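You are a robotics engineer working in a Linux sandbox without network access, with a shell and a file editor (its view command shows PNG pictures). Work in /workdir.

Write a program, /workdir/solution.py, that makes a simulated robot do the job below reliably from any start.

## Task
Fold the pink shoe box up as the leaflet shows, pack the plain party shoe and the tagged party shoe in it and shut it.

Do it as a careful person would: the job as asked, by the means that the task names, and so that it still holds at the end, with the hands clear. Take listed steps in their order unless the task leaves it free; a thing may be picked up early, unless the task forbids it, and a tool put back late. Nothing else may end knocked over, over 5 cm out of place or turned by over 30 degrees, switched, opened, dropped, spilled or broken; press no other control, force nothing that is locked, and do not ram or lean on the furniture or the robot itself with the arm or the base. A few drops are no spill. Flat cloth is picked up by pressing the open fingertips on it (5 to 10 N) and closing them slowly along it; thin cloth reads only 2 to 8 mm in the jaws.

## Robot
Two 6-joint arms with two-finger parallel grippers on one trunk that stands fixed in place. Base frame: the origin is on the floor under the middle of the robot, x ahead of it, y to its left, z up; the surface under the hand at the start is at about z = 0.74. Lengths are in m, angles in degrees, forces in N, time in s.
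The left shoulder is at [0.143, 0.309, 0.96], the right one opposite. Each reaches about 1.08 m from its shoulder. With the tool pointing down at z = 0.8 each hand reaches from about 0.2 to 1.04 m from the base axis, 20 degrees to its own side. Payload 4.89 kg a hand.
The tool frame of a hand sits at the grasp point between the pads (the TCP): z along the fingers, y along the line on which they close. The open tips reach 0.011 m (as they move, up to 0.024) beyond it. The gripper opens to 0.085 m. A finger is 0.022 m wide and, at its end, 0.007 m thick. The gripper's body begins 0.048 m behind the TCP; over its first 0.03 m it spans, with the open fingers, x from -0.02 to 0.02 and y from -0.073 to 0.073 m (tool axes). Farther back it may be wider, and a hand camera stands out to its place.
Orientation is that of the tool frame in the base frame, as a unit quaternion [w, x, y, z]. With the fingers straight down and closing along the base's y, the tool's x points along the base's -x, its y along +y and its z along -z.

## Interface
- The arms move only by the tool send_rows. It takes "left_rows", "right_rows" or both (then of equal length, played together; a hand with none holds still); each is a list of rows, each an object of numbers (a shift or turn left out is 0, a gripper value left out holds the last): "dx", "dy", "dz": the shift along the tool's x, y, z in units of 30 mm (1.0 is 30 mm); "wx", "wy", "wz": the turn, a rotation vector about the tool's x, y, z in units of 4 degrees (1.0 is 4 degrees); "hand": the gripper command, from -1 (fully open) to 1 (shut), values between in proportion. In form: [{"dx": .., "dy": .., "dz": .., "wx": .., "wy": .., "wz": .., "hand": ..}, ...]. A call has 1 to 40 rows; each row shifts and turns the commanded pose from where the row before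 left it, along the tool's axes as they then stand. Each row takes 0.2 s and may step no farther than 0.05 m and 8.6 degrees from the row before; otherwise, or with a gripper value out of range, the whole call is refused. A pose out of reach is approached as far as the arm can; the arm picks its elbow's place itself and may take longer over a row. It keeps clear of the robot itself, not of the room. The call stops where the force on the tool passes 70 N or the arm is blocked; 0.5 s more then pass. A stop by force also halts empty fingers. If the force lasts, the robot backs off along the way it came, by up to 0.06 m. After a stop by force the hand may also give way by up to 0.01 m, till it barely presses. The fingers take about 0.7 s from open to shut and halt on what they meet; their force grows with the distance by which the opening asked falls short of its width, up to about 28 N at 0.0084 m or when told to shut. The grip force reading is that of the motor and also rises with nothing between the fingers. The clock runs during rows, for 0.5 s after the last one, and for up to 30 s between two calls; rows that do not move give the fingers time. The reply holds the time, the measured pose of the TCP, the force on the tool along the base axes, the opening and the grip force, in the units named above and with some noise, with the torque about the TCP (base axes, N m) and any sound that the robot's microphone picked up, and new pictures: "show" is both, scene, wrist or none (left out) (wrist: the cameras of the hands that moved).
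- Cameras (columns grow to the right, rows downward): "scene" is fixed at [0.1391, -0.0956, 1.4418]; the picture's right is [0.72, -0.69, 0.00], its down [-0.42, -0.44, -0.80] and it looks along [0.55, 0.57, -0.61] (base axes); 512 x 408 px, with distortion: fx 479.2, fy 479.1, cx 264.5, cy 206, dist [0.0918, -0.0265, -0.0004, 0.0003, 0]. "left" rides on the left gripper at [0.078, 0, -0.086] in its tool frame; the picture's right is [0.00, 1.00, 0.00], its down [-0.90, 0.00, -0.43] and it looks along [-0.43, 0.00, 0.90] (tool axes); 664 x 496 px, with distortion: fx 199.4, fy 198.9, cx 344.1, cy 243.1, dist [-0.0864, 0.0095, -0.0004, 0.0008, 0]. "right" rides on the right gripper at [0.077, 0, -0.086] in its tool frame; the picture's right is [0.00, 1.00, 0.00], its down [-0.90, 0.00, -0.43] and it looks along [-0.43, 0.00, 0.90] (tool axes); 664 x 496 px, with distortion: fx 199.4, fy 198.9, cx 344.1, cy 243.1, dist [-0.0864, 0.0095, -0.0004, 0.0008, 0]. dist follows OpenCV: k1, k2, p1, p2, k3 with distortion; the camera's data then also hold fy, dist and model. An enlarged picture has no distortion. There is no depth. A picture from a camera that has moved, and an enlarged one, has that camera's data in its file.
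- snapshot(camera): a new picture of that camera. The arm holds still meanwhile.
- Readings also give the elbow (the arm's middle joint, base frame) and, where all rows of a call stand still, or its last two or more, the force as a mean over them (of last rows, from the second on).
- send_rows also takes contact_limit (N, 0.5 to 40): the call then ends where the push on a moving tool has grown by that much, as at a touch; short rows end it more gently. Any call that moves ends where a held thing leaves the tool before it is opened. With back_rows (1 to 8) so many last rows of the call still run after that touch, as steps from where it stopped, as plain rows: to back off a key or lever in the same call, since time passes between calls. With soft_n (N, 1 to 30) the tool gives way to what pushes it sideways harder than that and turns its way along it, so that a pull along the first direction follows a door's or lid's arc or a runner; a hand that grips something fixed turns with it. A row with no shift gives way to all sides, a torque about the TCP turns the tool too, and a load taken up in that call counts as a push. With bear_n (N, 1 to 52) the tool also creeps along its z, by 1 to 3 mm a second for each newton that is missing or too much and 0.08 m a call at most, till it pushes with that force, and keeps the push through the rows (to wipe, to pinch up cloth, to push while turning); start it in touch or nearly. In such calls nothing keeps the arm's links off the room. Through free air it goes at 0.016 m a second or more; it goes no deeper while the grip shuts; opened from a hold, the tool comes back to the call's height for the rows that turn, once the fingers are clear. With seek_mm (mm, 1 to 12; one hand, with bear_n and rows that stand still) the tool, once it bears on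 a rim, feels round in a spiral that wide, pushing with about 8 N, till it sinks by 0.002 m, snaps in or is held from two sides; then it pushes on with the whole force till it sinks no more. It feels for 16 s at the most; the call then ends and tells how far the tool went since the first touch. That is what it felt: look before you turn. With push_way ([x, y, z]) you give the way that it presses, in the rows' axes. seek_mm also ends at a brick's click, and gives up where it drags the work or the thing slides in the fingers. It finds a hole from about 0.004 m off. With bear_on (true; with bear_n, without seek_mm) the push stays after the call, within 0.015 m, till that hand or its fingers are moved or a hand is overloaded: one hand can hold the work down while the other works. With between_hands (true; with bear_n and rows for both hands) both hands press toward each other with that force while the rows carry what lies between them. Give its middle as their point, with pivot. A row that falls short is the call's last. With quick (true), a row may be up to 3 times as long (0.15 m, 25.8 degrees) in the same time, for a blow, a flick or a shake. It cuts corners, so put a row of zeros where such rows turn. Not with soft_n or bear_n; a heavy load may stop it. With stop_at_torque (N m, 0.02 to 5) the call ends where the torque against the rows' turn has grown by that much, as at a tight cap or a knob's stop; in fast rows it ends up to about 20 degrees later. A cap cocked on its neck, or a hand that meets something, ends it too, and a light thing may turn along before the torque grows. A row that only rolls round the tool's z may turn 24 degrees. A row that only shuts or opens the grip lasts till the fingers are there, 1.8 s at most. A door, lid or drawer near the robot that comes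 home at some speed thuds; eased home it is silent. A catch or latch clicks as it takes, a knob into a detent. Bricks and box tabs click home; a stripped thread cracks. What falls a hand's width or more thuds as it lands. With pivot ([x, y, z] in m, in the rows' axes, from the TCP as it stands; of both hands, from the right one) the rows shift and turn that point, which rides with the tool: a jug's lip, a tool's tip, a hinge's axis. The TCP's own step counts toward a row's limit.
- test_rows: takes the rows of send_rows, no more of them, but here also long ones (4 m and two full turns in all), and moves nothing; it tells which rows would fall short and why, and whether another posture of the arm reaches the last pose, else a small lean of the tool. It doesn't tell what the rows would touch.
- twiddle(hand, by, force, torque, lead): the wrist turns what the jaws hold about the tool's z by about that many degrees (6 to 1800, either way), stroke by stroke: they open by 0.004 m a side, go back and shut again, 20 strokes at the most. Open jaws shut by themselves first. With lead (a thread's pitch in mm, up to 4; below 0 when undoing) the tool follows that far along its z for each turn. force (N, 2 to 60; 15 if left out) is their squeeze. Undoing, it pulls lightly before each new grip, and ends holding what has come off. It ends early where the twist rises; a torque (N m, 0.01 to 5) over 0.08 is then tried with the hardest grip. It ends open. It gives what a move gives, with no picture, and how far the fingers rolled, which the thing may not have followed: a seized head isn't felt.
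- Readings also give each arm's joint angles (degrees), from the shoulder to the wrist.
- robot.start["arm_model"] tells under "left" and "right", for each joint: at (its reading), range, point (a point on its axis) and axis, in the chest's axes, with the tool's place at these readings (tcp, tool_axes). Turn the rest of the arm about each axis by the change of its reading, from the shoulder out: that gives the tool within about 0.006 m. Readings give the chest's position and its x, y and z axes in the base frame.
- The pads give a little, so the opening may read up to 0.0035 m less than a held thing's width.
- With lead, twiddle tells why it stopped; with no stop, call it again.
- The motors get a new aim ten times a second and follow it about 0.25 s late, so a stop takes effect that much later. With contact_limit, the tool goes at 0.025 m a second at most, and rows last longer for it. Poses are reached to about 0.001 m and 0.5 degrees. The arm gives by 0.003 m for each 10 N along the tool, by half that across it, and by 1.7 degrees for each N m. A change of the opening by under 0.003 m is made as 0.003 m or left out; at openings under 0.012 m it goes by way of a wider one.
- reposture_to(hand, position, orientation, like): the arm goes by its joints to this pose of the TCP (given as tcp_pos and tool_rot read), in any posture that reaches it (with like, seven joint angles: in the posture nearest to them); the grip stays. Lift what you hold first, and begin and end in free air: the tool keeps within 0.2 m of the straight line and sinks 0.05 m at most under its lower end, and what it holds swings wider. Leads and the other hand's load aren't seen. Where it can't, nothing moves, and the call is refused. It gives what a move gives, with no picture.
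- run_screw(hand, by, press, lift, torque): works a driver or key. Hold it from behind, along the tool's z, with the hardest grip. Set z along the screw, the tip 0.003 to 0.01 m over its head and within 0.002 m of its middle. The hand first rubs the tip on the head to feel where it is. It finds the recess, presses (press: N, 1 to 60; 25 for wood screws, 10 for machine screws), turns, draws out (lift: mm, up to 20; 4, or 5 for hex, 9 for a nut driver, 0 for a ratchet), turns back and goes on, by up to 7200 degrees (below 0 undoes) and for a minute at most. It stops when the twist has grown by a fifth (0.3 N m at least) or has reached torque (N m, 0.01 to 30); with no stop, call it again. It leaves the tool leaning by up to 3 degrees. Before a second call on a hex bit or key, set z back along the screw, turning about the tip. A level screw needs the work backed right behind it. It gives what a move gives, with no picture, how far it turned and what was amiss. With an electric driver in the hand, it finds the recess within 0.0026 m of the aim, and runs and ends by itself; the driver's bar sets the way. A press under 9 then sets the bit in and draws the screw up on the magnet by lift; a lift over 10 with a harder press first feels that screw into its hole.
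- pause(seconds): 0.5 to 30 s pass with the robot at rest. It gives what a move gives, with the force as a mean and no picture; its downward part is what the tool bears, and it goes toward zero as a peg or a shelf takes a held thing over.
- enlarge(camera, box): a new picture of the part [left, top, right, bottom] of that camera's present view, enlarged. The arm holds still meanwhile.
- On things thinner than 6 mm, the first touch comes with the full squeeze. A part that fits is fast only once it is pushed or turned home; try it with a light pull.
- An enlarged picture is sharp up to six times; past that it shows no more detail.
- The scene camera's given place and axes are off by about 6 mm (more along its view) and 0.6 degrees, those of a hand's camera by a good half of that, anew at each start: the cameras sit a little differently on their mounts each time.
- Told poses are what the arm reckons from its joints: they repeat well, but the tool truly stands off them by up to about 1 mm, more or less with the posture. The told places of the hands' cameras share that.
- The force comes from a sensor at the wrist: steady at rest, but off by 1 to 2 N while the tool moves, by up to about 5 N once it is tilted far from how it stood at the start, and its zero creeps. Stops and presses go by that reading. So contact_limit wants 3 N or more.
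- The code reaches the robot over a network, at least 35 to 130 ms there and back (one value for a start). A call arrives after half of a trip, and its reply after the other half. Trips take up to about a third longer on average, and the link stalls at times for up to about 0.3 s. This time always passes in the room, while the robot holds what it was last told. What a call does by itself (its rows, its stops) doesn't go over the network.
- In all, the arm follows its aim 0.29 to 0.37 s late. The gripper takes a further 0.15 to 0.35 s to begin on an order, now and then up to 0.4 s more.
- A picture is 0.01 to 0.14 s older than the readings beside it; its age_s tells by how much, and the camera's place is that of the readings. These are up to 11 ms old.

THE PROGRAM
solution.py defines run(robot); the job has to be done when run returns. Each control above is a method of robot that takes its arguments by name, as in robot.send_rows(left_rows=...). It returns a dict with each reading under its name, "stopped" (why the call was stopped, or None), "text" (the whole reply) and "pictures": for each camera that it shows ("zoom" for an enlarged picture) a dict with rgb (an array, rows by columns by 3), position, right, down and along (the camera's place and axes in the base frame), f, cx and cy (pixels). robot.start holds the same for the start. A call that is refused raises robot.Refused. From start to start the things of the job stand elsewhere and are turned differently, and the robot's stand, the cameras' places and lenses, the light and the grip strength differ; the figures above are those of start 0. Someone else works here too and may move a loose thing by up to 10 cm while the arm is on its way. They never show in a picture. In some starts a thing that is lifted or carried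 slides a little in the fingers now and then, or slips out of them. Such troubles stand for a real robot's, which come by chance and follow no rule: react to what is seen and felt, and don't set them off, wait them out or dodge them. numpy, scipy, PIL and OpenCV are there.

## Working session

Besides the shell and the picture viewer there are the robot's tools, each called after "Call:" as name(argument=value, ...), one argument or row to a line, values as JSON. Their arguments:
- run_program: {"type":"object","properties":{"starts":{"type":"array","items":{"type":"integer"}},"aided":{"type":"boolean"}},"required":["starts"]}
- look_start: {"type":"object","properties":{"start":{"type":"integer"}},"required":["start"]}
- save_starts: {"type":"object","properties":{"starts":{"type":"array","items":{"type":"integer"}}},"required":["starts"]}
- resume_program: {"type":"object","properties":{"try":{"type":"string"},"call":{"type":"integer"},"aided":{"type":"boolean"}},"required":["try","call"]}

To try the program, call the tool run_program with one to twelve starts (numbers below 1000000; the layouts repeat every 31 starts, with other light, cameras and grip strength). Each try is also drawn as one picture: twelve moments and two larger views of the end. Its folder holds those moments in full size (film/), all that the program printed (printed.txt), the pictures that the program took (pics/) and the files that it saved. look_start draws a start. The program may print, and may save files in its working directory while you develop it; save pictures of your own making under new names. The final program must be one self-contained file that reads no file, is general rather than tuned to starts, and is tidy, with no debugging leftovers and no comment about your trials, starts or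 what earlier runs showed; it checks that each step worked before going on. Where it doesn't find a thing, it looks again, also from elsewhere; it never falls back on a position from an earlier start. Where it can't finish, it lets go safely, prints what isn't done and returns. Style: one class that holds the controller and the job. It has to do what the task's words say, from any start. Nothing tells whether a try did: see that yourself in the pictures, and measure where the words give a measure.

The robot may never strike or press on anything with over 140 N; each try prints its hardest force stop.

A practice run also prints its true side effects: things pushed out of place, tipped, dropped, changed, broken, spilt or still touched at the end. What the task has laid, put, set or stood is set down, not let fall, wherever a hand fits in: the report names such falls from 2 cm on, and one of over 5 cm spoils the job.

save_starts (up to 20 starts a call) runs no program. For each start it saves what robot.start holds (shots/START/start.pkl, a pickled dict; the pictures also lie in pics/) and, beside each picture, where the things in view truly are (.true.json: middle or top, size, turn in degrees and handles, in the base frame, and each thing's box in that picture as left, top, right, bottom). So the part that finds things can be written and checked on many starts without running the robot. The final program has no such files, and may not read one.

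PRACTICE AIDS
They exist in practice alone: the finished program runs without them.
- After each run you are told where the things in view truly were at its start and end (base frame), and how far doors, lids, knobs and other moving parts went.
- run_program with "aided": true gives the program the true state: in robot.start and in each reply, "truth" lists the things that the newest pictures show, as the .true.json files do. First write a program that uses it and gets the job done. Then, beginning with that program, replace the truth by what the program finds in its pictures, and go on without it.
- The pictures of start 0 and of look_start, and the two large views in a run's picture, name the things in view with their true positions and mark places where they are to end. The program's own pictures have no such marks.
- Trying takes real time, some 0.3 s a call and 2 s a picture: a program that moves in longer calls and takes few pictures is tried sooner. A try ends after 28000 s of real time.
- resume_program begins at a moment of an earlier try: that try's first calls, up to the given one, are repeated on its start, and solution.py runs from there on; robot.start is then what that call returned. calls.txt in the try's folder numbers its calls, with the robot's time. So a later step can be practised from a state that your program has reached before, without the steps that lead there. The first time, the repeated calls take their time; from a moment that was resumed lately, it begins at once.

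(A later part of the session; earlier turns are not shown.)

Call:
run_program(
  starts=[20],
  aided=true,
)

```text
start 20: the program ran to its end; ended at 15 s after 61 calls; force stops 0; side effects: none; picture: runs/126_start20/film.png
truly, at the start (base frame, m): pink shoe box middle [0.372, 0.426, 0.741], turned -67.0 degrees; plain party shoe middle [0.619, 0.697, 0.76], turned 2.0 degrees; pink shoe box inside top [0.375, 0.427, 0.743], turned -67.0 degrees; tagged party shoe middle [0.578, 0.189, 0.76], turned 2.0 degrees; steel shank middle [0.665, -0.027, 0.779], turned 180.0 degrees; leather sole middle [0.625, -0.105, 0.782], turned 180.0 degrees; sole rest middle [0.625, -0.08, 0.77], turned -180.0 degrees; pink shoe box right inner wall middle [0.454, 0.233, 0.741], turned to 0.0 degrees (shut 90.0, open 0.0); unsoled court shoe middle [0.625, -0.229, 0.83], turned -180.0 degrees; pink shoe box left inner wall middle [0.29, 0.618, 0.741], turned to 0.0 degrees (shut 90.0, open 0.0); pink shoe box right wall top middle [0.44, 0.265, 0.741], turned to 0.0 degrees (shut 90.0, open 0.0); pink shoe box left wall top middle [0.303, 0.587, 0.741], turned to 0.0 degrees (shut 90.0, open 0.0); pink shoe box left back ear middle [0.41, 0.59, 0.741], turned to 0.0 degrees (shut 90.0, open 0.0); pink shoe box right outer wall middle [0.427, 0.297, 0.741], turned to 0.0 degrees (shut 90.0, open 0.0); pink shoe box left outer wall middle [0.317, 0.555, 0.741], turned to 0.0 degrees (shut 90.0, open 0.0); pink shoe box right back ear middle [0.516, 0.34, 0.741], turned to 0.0 degrees (shut 90.0, open 0.0)
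truly, at the end (base frame, m): pink shoe box middle [0.372, 0.426, 0.741], turned -67.0 degrees; plain party shoe middle [0.619, 0.697, 0.76], turned 2.0 degrees; pink shoe box inside top [0.375, 0.427, 0.743], turned -67.0 degrees; tagged party shoe middle [0.578, 0.189, 0.76], turned 2.0 degrees; leather sole middle [0.625, -0.105, 0.782], turned 180.0 degrees; steel shank middle [0.665, -0.027, 0.779], turned 180.0 degrees; sole rest middle [0.625, -0.08, 0.77], turned -180.0 degrees; pink shoe box right lid wing middle [0.604, 0.394, 0.741], turned to 0.0 degrees (shut 90.0, open 0.0); unsoled court shoe middle [0.625, -0.229, 0.83], turned -180.0 degrees; leaflet middle [0.838, 0.486, 0.873], turned -92.0 degrees; pink shoe box right back ear middle [0.516, 0.34, 0.741], turned to 0.0 degrees (shut 90.0, open 0.0); pink shoe box lid middle [0.555, 0.504, 0.741], turned to -0.0 degrees (shut 90.0, open 0.0); pink shoe box tuck flap middle [0.643, 0.541, 0.741], turned to -0.0 degrees (shut 90.0, open 0.0); pink shoe box right inner wall middle [0.454, 0.233, 0.741], turned to 0.0 degrees (shut 90.0, open 0.0); pink shoe box right wall top middle [0.44, 0.265, 0.741], turned to 0.0 degrees (shut 90.0, open 0.0); pink shoe box right outer wall middle [0.427, 0.297, 0.741], turned to 0.0 degrees (shut 90.0, open 0.0)
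truly, parts that move: pink shoe box right inner wall turns from 90 (shut) to 0 (open) degrees: 0 at the start, 0 to 0 on the way, 0 at the end; pink shoe box left inner wall turns from 90 (shut) to 0 (open) degrees: 0 at the start, 0 to 0 on the way, 0 at the end; pink shoe box right wall top turns from 90 (shut) to 0 (open) degrees: 0 at the start, 0 to 0 on the way, 0 at the end; pink shoe box left wall top turns from 90 (shut) to 0 (open) degrees: 0 at the start, 0 to 0 on the way, 0 at the end; pink shoe box left back ear turns from 90 (shut) to 0 (open) degrees: 0 at the start, 0 to 0 on the way, 0 at the end; pink shoe box right outer wall turns from 90 (shut) to 0 (open) degrees: 0 at the start, 0 to 0 on the way, 0 at the end; pink shoe box left outer wall turns from 90 (shut) to 0 (open) degrees: 0 at the start, 0 to 0 on the way, 0 at the end; pink shoe box right back ear turns from 90 (shut) to 0 (open) degrees: 0 at the start, 0 to 0 on the way, 0 at the end
```

```bash
cd /workdir; cat $(ls -d runs/*_start20 | tail -1)/log.txt | cut -c1-700
```

```text
20 every row is in reach
ok
OK (576, 183, -33.5) ok
OK (587, 181, -33) ok
OK (582, 127, -36.4) ok
OK (665, 242, -21.3) ok
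OK (622, 135, -34) ok
OK (666, 239, -23) ok
OK (610, -25, -22) ok
OK (690, -106, -22) ok
FAIL (620, 190, -30) ok
FAIL (654, 233, -25) ok
FAIL (624, 188, -29) ok
135 -22 580 ok | 605 ok | 630 ok | 655 ok
135 -28 580 ok | 605 ok | 630 ok | 655 ok
135 -34 580 ok | 605 ok | 630 ok | 655 ok
135 -40 580 ok | 605 ok | 630 ok | 655 ok
190 -22 580 ok | 605 ok | 630 ok | 655 ok
190 -28 580 ok | 605 ok | 630 ok | 655 ok
190 -34 580 ok | 605 ok | 630 ok | 655 ok
190 -40 580 ok | 605 ok | 630 ok | 655 ok
240 -22 580 l:lb:B6 | 605 ok | 630 ok | 655 ok
240 -28 580 ok | 605 ok | 630 ok | 655 ok
240 -34 580 ok | 605 ok | 630 ok | 655 ok
240 -40 580 ok | 605 ok | 630 ok | 655 ok
```

```bash
cd /workdir/dev; wc -l core.py vision.py steps.py; cat steps.py
```

```text
  272 core.py
  393 vision.py
  754 steps.py
 1419 total
#CLASS
class Steps(Vision):
    # Handling the card

    def approach(self, hover):
        """Take hands to their hover poses; begin anew where the box has been moved meanwhile."""
        for _ in range(3):
            paths = hover()
            self.move(paths, wait=2)
            state = self.locate([self.snap(h) for h in HANDS if h not in self.busy])
            if state and np.abs(place_of(state) - place_of(self.state)).max() < 7:
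                return
            self.park(*(side for side, h in HAND.items() if h in paths))
            self.look()
        self.move(hover())

    def hold(self, h, spot, axes, above):
        """Come from above a spot of the card, press on it, and check that the box lies where it was seen."""
        self.approach(lambda: {h: self.pose(spot + above, axes)})
        self.press(h, spot, axes, 40)
        if len(self.busy) < 2:
            self.look()
        if np.linalg.norm(self.tip(h) - spot) > 20:
            raise Halted('the box has been moved')

    def attempt(self, step, *arguments):
        try:
            step(*arguments)
        except Halted:
            self.retreat()

    def achieve(self, step, done, failure):
        """Do a step, and again while its check fails."""
        for _ in range(3):
            self.attempt(step)
            if done():
                return
        raise RuntimeError(failure)

    def expect(self, angles):
        self.state.update(angles)
        self.loose.update(angles)

    def stands(self, name, least):
        self.look(name)
        return self.state[name] >= least

    def against(self, point, normal, axes):
        """The pose in which the shut fingertips touch the card, from the normal's side, at a point of its middle."""
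        stand = 1.3 + 11 * abs(normal @ axes[:, 0]) + 5.5 * abs(normal @ axes[:, 1])
        return self.pose(point + stand * normal, axes)

    def push_arc(self, hinge, out, up, radius, angles, axes):
        """Poses that push a flap, which lies along out and folds toward up, through the angles."""
        return [self.against(hinge + radius * (cos(a) * out + sin(a) * up), sin(a) * out - cos(a) * up, axes)
                for a in angles]

    def hook_arc(self, hinge, out, length, depth, angles, axes):
        """Poses that fold a flap up with a finger that leans outward and reaches so far under its free edge."""
        slope = np.degrees(np.arctan2(-axes[2, 2], -axes[:, 2] @ out)) + 7
        poses = []
        for a in angles:
            b = max(a, slope)
            edge = hinge + length * (cos(a) * out + sin(a) * Z)
            under = min(depth, (edge[2] - 8) / sin(b))
            poses.append(self.against(edge - under * (cos(b) * out + sin(b) * Z), sin(b) * out - cos(b) * Z, axes))
        return poses

    def lift_edge(self, h, hinge, out, length, axes, newtons, angle, least):
        """Lift the free edge of a flat flap by the friction of an upright finger that is pushed against it.

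        The flap has come along where the finger feels at least so much less force once it has left the edge.
        """
        def at(r, z):
            return self.pose(hinge + (r + 11) * out + z * Z, axes)
        for newtons in (newtons, newtons + 3, newtons + 5):
            self.move({h: [at(length + 9, 40), at(length + 9, 7)]}, step=25, wait=2)
            rest = self.force(h)
            self.move({h: at(length + 9, -4)}, step=2, strict=False, contact_limit=3)
            low = self.tip(h)[2] - 0.5 if self.now['stopped'] else 1 + 4 * abs(axes[2, 1])
            reach = length - newtons / 5
            if low > 9:
                raise Halted('something lies beside a flap')
            self.move({h: at(length + 9, low)})
            for _ in range(4):
                self.move({h: at(reach, low)}, step=2, wait=2)
                push = (self.force(h) - rest) @ out
                if push > newtons - 1.5:
                    break
                reach -= min(4, (newtons - push) / 3)
            centre = (self.tip(h) - hinge) @ out - 11 - length
            rise = np.r_[1:4, 4:10:1.5, 10:angle + 1:2.5]
            self.move({h: [at(centre + (reach - centre) * cos(a), low + (reach - centre) * sin(a)) for a in rise]})
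            self.dwell(3)
            load = self.force(h); self.ang('lifted')
            self.move({h: at(length + 14, 0.9 * length * sin(angle))}, step=10, wait=5)
            self.resync(h)
            print(f'lifted {push:.1f} {load - self.force(h)} centre {centre:.1f} low {low:.1f}')
            if np.linalg.norm(load - self.force(h)) > least:
                return

    def on_front(self, least=86):
        """The tip's place and the tool's axes for the left hand on the front wall, stood up to an angle at least.

        Over shoes it takes only the rim.
        """
        tilt = turn(V, max(min(self.state['front'], 90), least) - 90)
        return vec(-69, 35, 1.3) + (32 if self.packed is None else 48) * tilt @ Z, tilt @ tool(0, 0, 90)

    def pinch_front(self, least=86):
        """Pinch the front wall with the left hand, and so stand it up to an angle at least."""
        for _ in range(3):
            (seen, _), (tip, axes) = self.on_front(70), self.on_front(least)
            gap = 35 + np.clip(least - min(self.state['front'], 90), 0, 35)
            self.approach(lambda: {'left': self.pose(seen - 90 * axes[:, 2], axes, gap)})
            self.move({'left': self.pose(seen, axes, gap)}, step=20)
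            self.move({'left': self.pose(tip, axes)}, wait=3)
            if 1 < self.width('left') < 6:
                return tip, axes
            self.let_go(tip, axes)
            self.park(1)
            self.look()
        raise RuntimeError('the front wall cannot be gripped')

    def let_go(self, tip, axes, gap=26):
        self.move({'left': self.pose(tip, axes, gap)}, wait=3)
        self.move({'left': self.pose(tip - 70 * axes[:, 2], axes, gap)})

    def slide(self, goal):
        """Slide the box by its front wall; one that is loose and too near to the shoulder is first leaned in."""
        near = self.strain(1, self.pose(*self.on_front()))[1] > 10
        least = 106 if near and 'front' in self.loose else 86
        self.pinch_front(least)
        paths = {h: [] for h in HANDS}
        for *place, least in np.linspace([*place_of(self.state), least], [*goal, 86], 9):
            self.state.update(zip(PLACE, place))
            tip, axes = self.on_front(least)
            paths['left'].append(self.pose(tip + Z, axes))
            paths['right'].append(self.lookout(-1))
        self.move(paths, step=16, wait=2, strict=False)
        self.let_go(tip, axes)
        self.park(1, -1)

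    def room(self, box, zones, places):
        """How far the middle lines of shoes at the places keep from the zones (u, u, v, v) of a box's place."""
        zones, (x, y, _, heading, _) = np.reshape(zones, (-1, 2, 2)), np.reshape(places, (-1, 5)).T
        along = vec(-62, -20, 20, 58)[:, None]
        points = np.dstack([x + along * cos(heading), y + along * sin(heading)])
        local = ((points - box[:2]) @ turn(Z, box[2])[:2, :2])[:, :, None]
        beyond = np.maximum(zones[..., 0] - local, local - zones[..., 1])
        return (np.linalg.norm(np.maximum(beyond, 0), axis=-1) + np.minimum(beyond.max(-1), 0)).min(0)

    def arrange(self, goal, zones, extremes, left=400, right=220, depth=320, due=None):
        """Slide the box toward a goal, so that the zones are free of shoes and the extremes within reach.

        Each extreme is a side, a place for that hand's fingertips and the tool's two leans. The box's middle keeps
        the distances given from the table's left and right edge, and no more than depth from its front edge. Behind
        the shoe of the side that is due there has to be room for the hand as well. A box turned far to the left would
        bring the wrists to their stops.
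        """
        table, views = self.table, self.look()
        extremes = [(side, tip, tool(*leans)) for side, tip, *leans in extremes]
        for side in self.shoes:
            self.spot_shoe(side, views, 1.45)

        def score(state):
            origin, axes = vec(state['x'], state['y'], TABLE), turn(Z, state['angle'])
            places = [*self.shoes.values(), *(behind_heel(self.shoes[side]) for side in self.shoes if side == due)]
            crowding = (38 - self.room(place_of(state), zones, places)).max(0, initial=0)
            strain = np.ravel([self.strain(side, (origin + axes @ (tip - 24 * hand[:, 2]), axes @ hand, 0))
                               for side, tip, hand in extremes])
            u, v, _ = (origin - table['origin']) @ table['axes']
            overhang = np.maximum((table['front'] + 120 - u, u - table['front'] - depth,
                                   v + left - table['left'], table['right'] + right - v), 0)
            bearing = np.mean([np.degrees(np.arctan2(*(origin - p)[1::-1])) for p in self.shoulders.values()])
            away = np.abs(place_of(state) - goal - max(bearing, 0) * Z) / (35, 35, 6)
            hazard = (crowding @ crowding + strain @ strain) / 50 + overhang @ overhang / 10
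            return -away @ np.minimum(away, 4) - hazard - max(state['angle'] - 27, 0) ** 2
        for _ in range(6):
            starts = ({**self.state, 'angle': self.state['angle'] + a} for a in (0, -20, 20))
            best = max((climb(score, start, dict(x=24, y=24, angle=6), 4) for start in starts), key=score)
            way = np.linspace(place_of(self.state), place_of(best), 5)
            print('arrange', goal, way[0], round(score(self.state), 1), '->', way[-1], round(score(best), 1), self.room(way[-1], zones, [*self.shoes.values()]).min(1, initial=999), 0)
            rooms = {side: self.room(way[-1], zones, place).min(initial=99) for side, place in self.shoes.items()}
            if min(rooms.values(), default=99) < 26:
                self.set_aside(min(rooms, key=rooms.get), zones, way)
            elif score(best) - score(self.state) > 1.5:
                self.attempt(self.slide, way[-1])
            else:
                return
            self.look()

    # Folding the tray

    def front_ways(self, side, steep):
        """How the hand of a side best lifts the front wall's edge and hooks under it, and the other holds the base.

        Close to its own shoulder, a hand has to lean steeply to its side.
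        """
        lifts = [(85, 32)] if steep else [(-25, 0), (85, 20)]
        hooks = [(80, 71, 52)] if steep else [(30 + a, a, 35) for a in (0, 15, 30, 45, 55)]
        lift = self.easiest(side, *(((-152, side * v, 0), tool(0.5, side * lean)) for v, lean in lifts))
        hook = self.easiest(side, *(((-155, side * v, 30), turn(Z, -side * a) @ tool(-lean, 0, 180 + 90 * side))
                                    for v, a, lean in hooks))
        hold = self.easiest(-side, *(((50, 0.55 * lift[0][1] - side * v, 2.6), tool(0, -side * lean))
                                     for v, lean in ((26, 30), (71, 35), (126, 40))))
        return lift, hook, hold

    def raise_front(self):
        """Lift the front wall's edge, reach under it and bend it over until it stands by itself."""
        def cost(side, steep):
            ways = (edge, lifter), (start, hook), hold = self.front_ways(side, steep)
            work = [self.lookout(side), self.pose(edge + (0, 25 * side, 90), lifter), self.pose(edge - 10 * U, lifter),
                    self.pose(start - 5 * U, hook), self.pose(start - 22 * Z, hook), self.pose(start + 140 * U, hook)]
            strain = sum(self.strain(arm, self.pose(*way)).sum() for arm, way in zip((side, side, -side), ways))
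            return self.falls_short({HAND[side]: work, HAND[-side]: [self.pose(*hold)] * 6}), steep, strain - 10 * side
        side, steep = min(product(HAND, (False, True)), key=lambda choice: cost(*choice)); print('front', side, steep)
        h, ((edge, lifter), (start, hook), (spot, holder)) = HAND[side], self.front_ways(side, steep)
        hinge = vec(-69, start[1], 1.3)
        self.hold(HAND[-side], spot, holder, (0, -20 * side, 87))
        self.move({h: self.pose(edge + (0, 25 * side, 90), lifter)})
        if self.state['front'] < 15:
            self.lift_edge(h, edge + 83 * U, -U, 63, lifter, 18 + 2 * steep, 50, 3)
        self.move({h: [self.pose(start, hook), self.pose(start + (10, 0, -22), hook)]})
        self.move({h: self.hook_arc(hinge, -U, 63, 15, range(10, 131, 10), hook)}, step=7)
        self.move({h: self.push_arc(hinge, -U, Z, 50, (140, 150, 160), hook)}, step=5)
        self.dwell(12); self.say('front bent'); self.ang()
        self.expect({'front': 88, 'left front ear': -27, 'right front ear': -27})
        self.move({h: [*self.push_arc(hinge, -U, Z, 50, (140, 120, 100, 80, 70), hook),
                       self.pose(start + (50, 0, 70), hook)]}, step=12)
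        self.shift(HAND[-side], vec(0, -40 * side, 100))
        self.park(1, -1)

    def raise_back(self):
        """Bring the right hand under the lid, and with it bend the back wall over until it stands by itself."""
        under, steep = tool(4, -51, 120), tool(4, -38, 120)

        def behind(angle, v=-58, radius=218, axes=under):
            return self.push_arc(vec(69, v, 1.3), U, Z, radius, [angle], axes)[0]
        self.arrange((630, 10, -45), [FLAPS, EARS_OUT, LID, TUCK],
                     [(-1, (285, -140, 150), 4, -51), (-1, (285, -57, 40), 4, -51), (-1, (87, -30, 51), 45, -30),
                      (1, (-15, -20, 100), -20, 28), (1, (-69, 35, 32), 0, 0)], depth=180)
        if self.state['back'] < 35:
            tip, axes = self.pinch_front()
            self.move({'right': [self.pose((120, -130, 190), tool(0, -35, 150)), self.pose((285, -140, 150), under)]})
            pivot, tilts = vec(-67, 238, 0), [turn(U, -24 * k) @ turn(V, -5 * k) for k in np.linspace(0, 1, 5)]
            roll = [self.pose(pivot + tilt @ (tip - pivot), tilt @ axes) for tilt in tilts]
            self.move({'left': roll}, step=8, wait=1); self.heights()
            try:
                self.move({'right': [self.pose((285, -108, 80), steep), self.pose((285, -57, 40), under)]}, step=20); self.heights()
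            finally:
                self.move({'left': roll[::-1]}, step=8); self.heights()
            self.let_go(tip, axes, 56)
            spot, holder = self.easiest(1, *(((-15, -20, 2.6), tool(-20, lean)) for lean in (0, 15, 28)))
            self.move({'left': self.pose(spot + 97 * Z, holder)})
            self.press('left', spot, holder, 35)
            self.move({'right': [behind(a) for a in range(20, 106, 5)]}, step=20)
            self.dwell(4)
            self.move({'right': [behind(a) for a in range(100, 39, -10)]}, step=25)
            self.shift('left', 110 * Z)
        else:
            angle = min(self.state['back'] - 15, 45)
            self.move({'right': [self.pose((130, -260, 230), tool(0, -35, 150)), self.pose((270, -190, 170), under),
                                 behind(angle, -130), behind(angle)]})
< truncated lines 270-489 >
... place, lean, cant
        seen = self.find_shoe([self.snap(HAND[side])], self.in_base([place]), 0.95)
        if seen is None or np.abs(wrap(self.in_box(seen) - place)).max() > 15:
            raise Halted('a shoe is not where it was seen')
        return self.in_box(seen), lean, cant

    def lower(self, h, way, hand):
        """Lower the shoe by feel along a way; tells whether it came to the way's end."""
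        path = [self.holding(place, hand) for place in way]
        self.move({h: path}, step=8, wait=1, retries=0, strict=False, contact_limit=6); self.say('down', [h])
        return self.measured(h)[0][2] < path[-1][0][2] + 10

    def put_in(self, side, u, height, hand):
        """Dip the shoe's toe into the box and bring it up to the far wall, then lower the heel.

        A shoe that sits too far forward in the fingers so pushes the box along under itself.
        """
        h, heading = HAND[side], -90 * side
        self.state = self.locate([self.snap(HAND[-side])]) or self.state
        dip = [(u, side * v, z, heading, 18) for v, z in ((35, 90), (35, 56), (-17, 52))]
        self.move({h: self.holding(dip[0], hand)}, retries=0)
        if self.lower(h, dip[1:], hand):
            reached = self.in_base(dip)[-1]
            self.state = self.locate([self.snap(HAND[-side])]) or self.state
            v = self.in_box(reached)[1]
            self.lower(h, [(u, v + side * dv, z, heading, 0) for dv, z in ((5, 35), (15, 2.6 + height))], hand)

    def fetch(self, side, place, lean, cant):
        """Grip a shoe by its waist and lift it; tells whether it is so far off that only its heel is held."""
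        h, gap, hand = HAND[side], 56 if place[2] > 1 else 80, tool(-lean, -cant)
        remote = self.strain(side, self.holding(place, hand))[0] > 20
        spot = place - 42 * remote * vec(cos(place[3]), sin(place[3]), 0, 0, 0)
        self.move({h: self.holding(spot, hand, gap, 45)}, wait=3 * (gap < 80))
        self.move({h: self.holding(spot, hand, gap)}, step=8, contact_limit=10)
        self.move({h: self.holding(spot, hand)}, wait=4); self.say('fetched', [h])
        if not 30 < self.width(h) < 54 or (place[2] < 1 and abs(self.slip(h, place)) > 25):
            raise Halted('a shoe is not gripped by its waist')
        self.move({h: self.holding(spot + (0, 0, 88 if at_box(spot) else 12, 0, 0), hand)}, retries=0)
        return remote

    def leave_shoe(self, h):
        self.grip(h, max(54, self.width(h) + 9), 3)
        self.shift(h, 42 * Z, step=15)
        self.shift(h, 46 * Z - 10 * U, step=15)

    def put_down(self, h, way, hand):
        """Carry a shoe along a way and set it on the table at the way's end."""
        self.move({h: [self.holding(place, hand) for place in way]}, step=20, retries=0)
        self.lower(h, [(*way[-1][:2], -2, *way[-1][3:])], hand)

    def stow(self, side, place, u, height):
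        """Carry a shoe round the lid's wing, across the side wall and down into the box.

        A shoe that can be reached only by its heel, or that stays on top of the box, is set down beside it.
        """
        place, lean, cant = self.hover_over(side, place)
        h, hand, heading = HAND[side], tool(-lean), -90 * side
        way = [(40, side * 255, 12, 0, 0), (-25, side * 235, 40, 0, 0), (-35, side * 190, 88, heading / 3, 0),
               (-30, side * 100, 88, heading, 0), (min(u, -12), side * 35, 88, heading, 0)]
        if self.fetch(side, place, lean, cant):
            self.put_down(h, way[:1], hand)
        else:
            self.carry(h, [self.holding(step, hand) for step in way[4 * at_box(place):]])
            self.put_in(side, u, height, hand)
            if self.tip(h)[2] > 72:
                self.shift(h, 55 * Z, retries=0)
                self.put_down(h, np.array(way[3::-1]) + np.outer((40, 40, 40, 20), (0, 0, 1, 0, 0)), hand)
        self.leave_shoe(h)

    def set_aside(self, side, zones, way):
        """Move a shoe to a spot along the table's side edge that the zones do not touch on the box's way."""
        def cost(place):
            room = min(self.room(box, zones, place).min() for box in way)
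            return self.strain(side, self.holding(self.in_box(place), tool(-30))).sum() + 2 * max(60 - room, 0)
        h, table = HAND[side], self.table
        v = table['left'] - 130 if side > 0 else table['right'] + 65
        spot = self.in_box(min((vec(*table['origin'] + table['axes'] @ (u, v, 0), table['angle'], 0)
                                for u in np.arange(table['front'] + 250, table['back'] - 110, 15)), key=cost))
        print('aside', self.shoes[side], self.in_base([spot])[0], cost(self.in_base([spot])[0]))
        try:
            place, lean, cant = self.hover_over(side, self.in_box(self.shoes[side]))
            lean = max(lean, self.stance(side, spot)[0])
            self.fetch(side, place, lean, cant)
            self.put_down(h, [spot + (0, 0, 12, 0, 0)], tool(-lean, -cant))
            self.leave_shoe(h)
        except Halted:
            self.release(h)
        self.spot_shoe(side, [self.snap(h)], 1.2)
        self.park(side)

    def carry(self, h, path):
        self.move({h: path}, step=20, wait=2, retries=0)

    def release(self, h):
        """Open a hand and lift it; a shoe that it still holds is first set down by feel."""
        if self.width(h) > self.gap[h] + 25:
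            self.shift(h, -self.tip(h)[2] * Z, step=8, contact_limit=6)
        self.grip(h, max(56, self.gap[h]))
        self.shift(h, 100 * Z)

    def pack(self, side, u, height):
        place = None
        for count in range(8):
            try:
                self.stow(side, self.seek_shoe(side, count) if place is None else place, u, height)
            except Halted:
                self.release(HAND[side])
            self.park(side)
            place = self.shoe_in_box(self.look()); self.shoe_truth()
            if self.seated(place, u - 12):
                self.shoes.pop(side, None)
                return
            if place is not None:
                place = self.stray_shoe()
        raise RuntimeError('a shoe is not in the box')

    def at_back(self):
        """Whether the first shoe stands at the back wall; from then on it is left out of the search for shoes."""
        place = self.shoe_in_box(self.look())
        self.packed = place if self.seated(place, 24) else None
        return self.packed is not None

    def push_back(self):
        """Open the fingers between the front wall and the first shoe, which so slides to the back wall."""
        axes = tool(7, 0, 90)
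        self.approach(lambda: {'left': self.pose((-44, 0, 125), tool(0, 0, 90))})
        self.move({'left': [self.pose((-44, 0, 60), axes), self.pose((-48, 0, 21), axes)]}, step=15, contact_limit=10)
        self.move({'left': [self.pose((gap / 2 - 48, 0, 21 - gap / 15), axes, gap) for gap in range(6, 64, 7)]}, wait=3); self.say('spread')
        self.move({'left': self.pose((-20, 0, 19), axes, 40)}, wait=2)
        self.move({'left': self.pose((-30, 0, 125), tool(0, 0, 90), 40)})
        self.park(1)

    # Shutting the lid

    def fold_tuck(self):
        """Pinch the tuck flap and twist it toward the box."""
        def at(angle, gap=0.0, reach=27, down=0.0, aside=0.0):
            tilt = turn(V, -angle)
            return self.pose(vec(72, aside, 198.8 - down) + reach * tilt @ Z, tilt @ tool(0, 0, 90), gap)
        self.approach(lambda: {'left': self.pose((-10, 170, 250), tool(-10, 5, 120), 60)})
        self.move({'left': [at(8, 60, aside=135), at(8, 60)]})
        self.move({'left': at(8)}, wait=3)
        self.move({'left': [at(a, down=1.5) for a in range(16, 89, 9)]}, spin=5, strict=False)
        self.dwell(12); self.say('tuck')
        self.expect({'tuck': 47})
        self.move({'left': [at(a, down=0.5) for a in range(79, 54, -8)]}, spin=5)
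        self.move({'left': at(55, 40)}, wait=3)
        self.move({'left': at(55, 40, 85)})
        self.park(1)

    def wing_grip(self, side, wing, lid=0.0, gap=0.0, back=0.0):
        """The pose of a hand that pinches a wing of the lid."""
        twist, shut = turn(Z, side * wing), turn(V, -lid)
        axes = twist @ tool(0, side * 25, 180 - 90 * side)
        tip = vec(0, side * 97, 72) + twist @ (side * 38 * V) - back * axes[:, 2]
        return self.pose(LID_HINGE + shut @ tip - np.interp(lid, (0, 15), (0.5, 2)) * Z, shut @ axes, gap)

    def enter_wings(self):
        """Pinch both wings, twist them in and lower the lid by them until they are between the side walls."""
        def both(*poses):
            return {h: [self.wing_grip(side, *pose) for pose in poses] for side, h in HAND.items()}
        self.approach(lambda: {h: self.pose((0, side * 190, 220), tool(0, side * 15, 180 - 60 * side), 50)
                               for side, h in HAND.items()})
        wing, lid = np.mean([self.state[h + ' wing'] for h in HANDS]), self.state['lid']
        self.move(both((wing, lid, 50, 70), (wing, lid, 50)), step=18)
        self.move(both((wing, lid)), wait=3)
        self.expect({'left wing': 50, 'right wing': 50})
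        if not all(1 < self.width(h) < 6 for h in HANDS):
            raise Halted('a wing is not gripped')
        self.move(both(*((wing, a) for a in np.linspace(lid, 0, 6)), *((a,) for a in np.linspace(wing, 95, 6))), spin=5); self.say('wings'); self.ang()
        self.move(both(*((np.interp(a, (30, 45), (95, 90)), a) for a in range(0, 46, 5))), spin=3); self.say('lid'); self.ang()

    def leave_wing(self, side):
        self.move({HAND[side]: self.wing_grip(side, 90, 45, 18)}, wait=3)
        self.move({HAND[side]: self.wing_grip(side, 90, 45, 18, 75)}, step=15)

    def claw(self, lid, tuck, gap, lift=0.0):
        """The pose of the left hand with one fingertip on the tuck flap and the other over the lid."""
        along = turn(V, -lid - tuck) @ Z
        finger = LID_HINGE + turn(V, -lid) @ vec(0, 20, 134.5) + 27 * along + 3.3 * np.cross(V, along) + lift * Z
        return self.pose(finger + (gap / 2 + 2) * turn(V, -31) @ U, tool(-31, 0, 90), gap)

    def lid_push(self, lid, gap, lift=0.0):
        """The pose of the left hand with its far fingertip on the lid."""
        finger = LID_HINGE + turn(V, -lid) @ vec(1.3, 20, 108) + lift * Z
        return self.pose(finger - gap / 2 * turn(V, -31) @ U, tool(-31, 0, 90), gap)

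    def enter_tuck(self):
        """Take the lid over from the wings, back the box with the right hand and steer the flap into it."""
        stop = tool(8, -10, min(330, 352 - self.state['angle']))
        self.leave_wing(1)
        self.move({'left': self.viewpoint(1, (-150, 120, 190), tool(-50, 8, 150))}, wait=2)
        self.state.update({'lid': 45, 'left wing': 88, 'right wing': 88})
        self.loose, self.busy = set(), {'right'}
        self.look()
        self.move({'left': [self.pose((-100, 50, 210), tool(-31, 0, 90), 50), self.claw(45, 47, 50, 20)]})
        self.move({'left': self.claw(45, 47, 50)}, step=8, wait=1); self.say('touch')
        self.leave_wing(-1); self.ang('right free')
        self.move({'right': [self.pose((-90, -200, 140), tool(-33, -18, 200)),
                             self.pose((20, -200, 150), tool(0, -8, 270)),
                             *(self.pose(tip, stop) for tip in ((115, -170, 110), (105, -10, 60), (97, -10, 38)))]})
        self.move({'right': self.pose((80, -10, 38), stop)}, step=5); self.say('stop'); self.ang()
        tip_in = ((48, 58, 50), (52, 70, 50), (55, 82, 50))
        curl = ((57, 95, 46), (58, 108, 38), (60, 121, 30))
        sink = ((65, 120, 31), (70, 116, 34))
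        for phase in (tip_in, curl, sink):
            self.move({'left': [self.claw(*angles) for angles in phase]}, step=5, wait=1); self.say('tuck'); self.ang()
        self.move({'left': [self.lid_push(70 + k / 2, 34 + 4 * k) for k in range(1, 6)]}, wait=2); self.say('open'); self.ang()
        self.move({'right': [self.pose((105, -10, 50), stop), self.pose((105, -60, 190), tool(0, -10, 300))]})
        self.park(-1)

    def close_lid(self):
        if self.state['lid'] < 45:
            self.enter_wings()
            self.enter_tuck()
        elif self.state['tuck'] > 75:
            self.approach(lambda: {'left': self.lid_push(60, 54, 30)})
        else:
            raise RuntimeError('the tuck flap is outside the box')
        self.move({'left': [self.lid_push(lid, 54) for lid in (74, 78, 82, 86, 89, 92)]}, step=5); self.say('shut'); self.ang()
        self.dwell(10)
        self.move({'left': self.lid_push(92, 54, 80)}, step=8)

    def is_shut(self):
        """Look across the lid from both sides: it has to lie flat, its flap inside."""
        self.move({h: self.viewpoint(side, (-50, side * 160, 165), tool(-43, side * 20, 180 - 25 * side))
                   for side, h in HAND.items()}, wait=2, strict=False)
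        flaps = {'lid': 90, 'tuck': 90, 'left wing': 88, 'right wing': 88}
        self.expect(flaps)
        views = self.look(*flaps)
        self.park(1, -1); print('excess', [self.excess({**self.state, **flaps}, view) for view in views])
        return min(self.excess({**self.state, **flaps}, view) for view in views) < 12

    # The job

    def walls(self):
        self.achieve(self.raise_front, lambda: self.stands('front', 65), 'the front wall does not stand')
        self.achieve(self.raise_back, lambda: self.stands('back', 80), 'the back wall does not stand')

    def right_side(self):
        self.build_side(-1)

    def left_side(self):
        self.build_side(1)

    def shoes_in(self):
        self.pack(1, -5, 0)
        self.achieve(self.push_back, self.at_back, 'the first shoe is not at the back')
        self.pack(-1, -29, 8)

    def shut(self):
        """Fold the tuck flap, which pushes the box back by some 25 mm, and close the lid."""
        self.arrange((575, -10, -22), [],
                     [(1, (-145, 105, 190), -50, 8), (1, (-88, 97, 112), -70, 0), (1, (35, 0, 198), -91, 0),
                      (-1, (-95, -150, 130), -45, -10), (-1, (145, -10, 60), 8, -10)], left=430, right=155, depth=368)
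        self.achieve(self.fold_tuck, lambda: self.stands('tuck', 30), 'the tuck flap is not folded')
        self.achieve(self.close_lid, self.is_shut, 'the lid is not shut')

    def work(self):
        stages = [(self.calibrate, 'finding the blank'), (self.walls, 'the front and back walls'),
                  (self.right_side, 'the right wall'), (self.left_side, 'the left wall'),
                  (self.shoes_in, 'packing the shoes'), (self.shut, 'shutting the lid')]
        try:
            while stages:
                stages[0][0]()
                del stages[0]
            print('The box is folded, packed and shut.')
        except (RuntimeError, ValueError, self.robot.Refused) as error:
            print(f'Stopped: {error}. Not done: {", ".join(name for _, name in stages)}.')
            with suppress(RuntimeError, self.robot.Refused):
                self.retreat()
```

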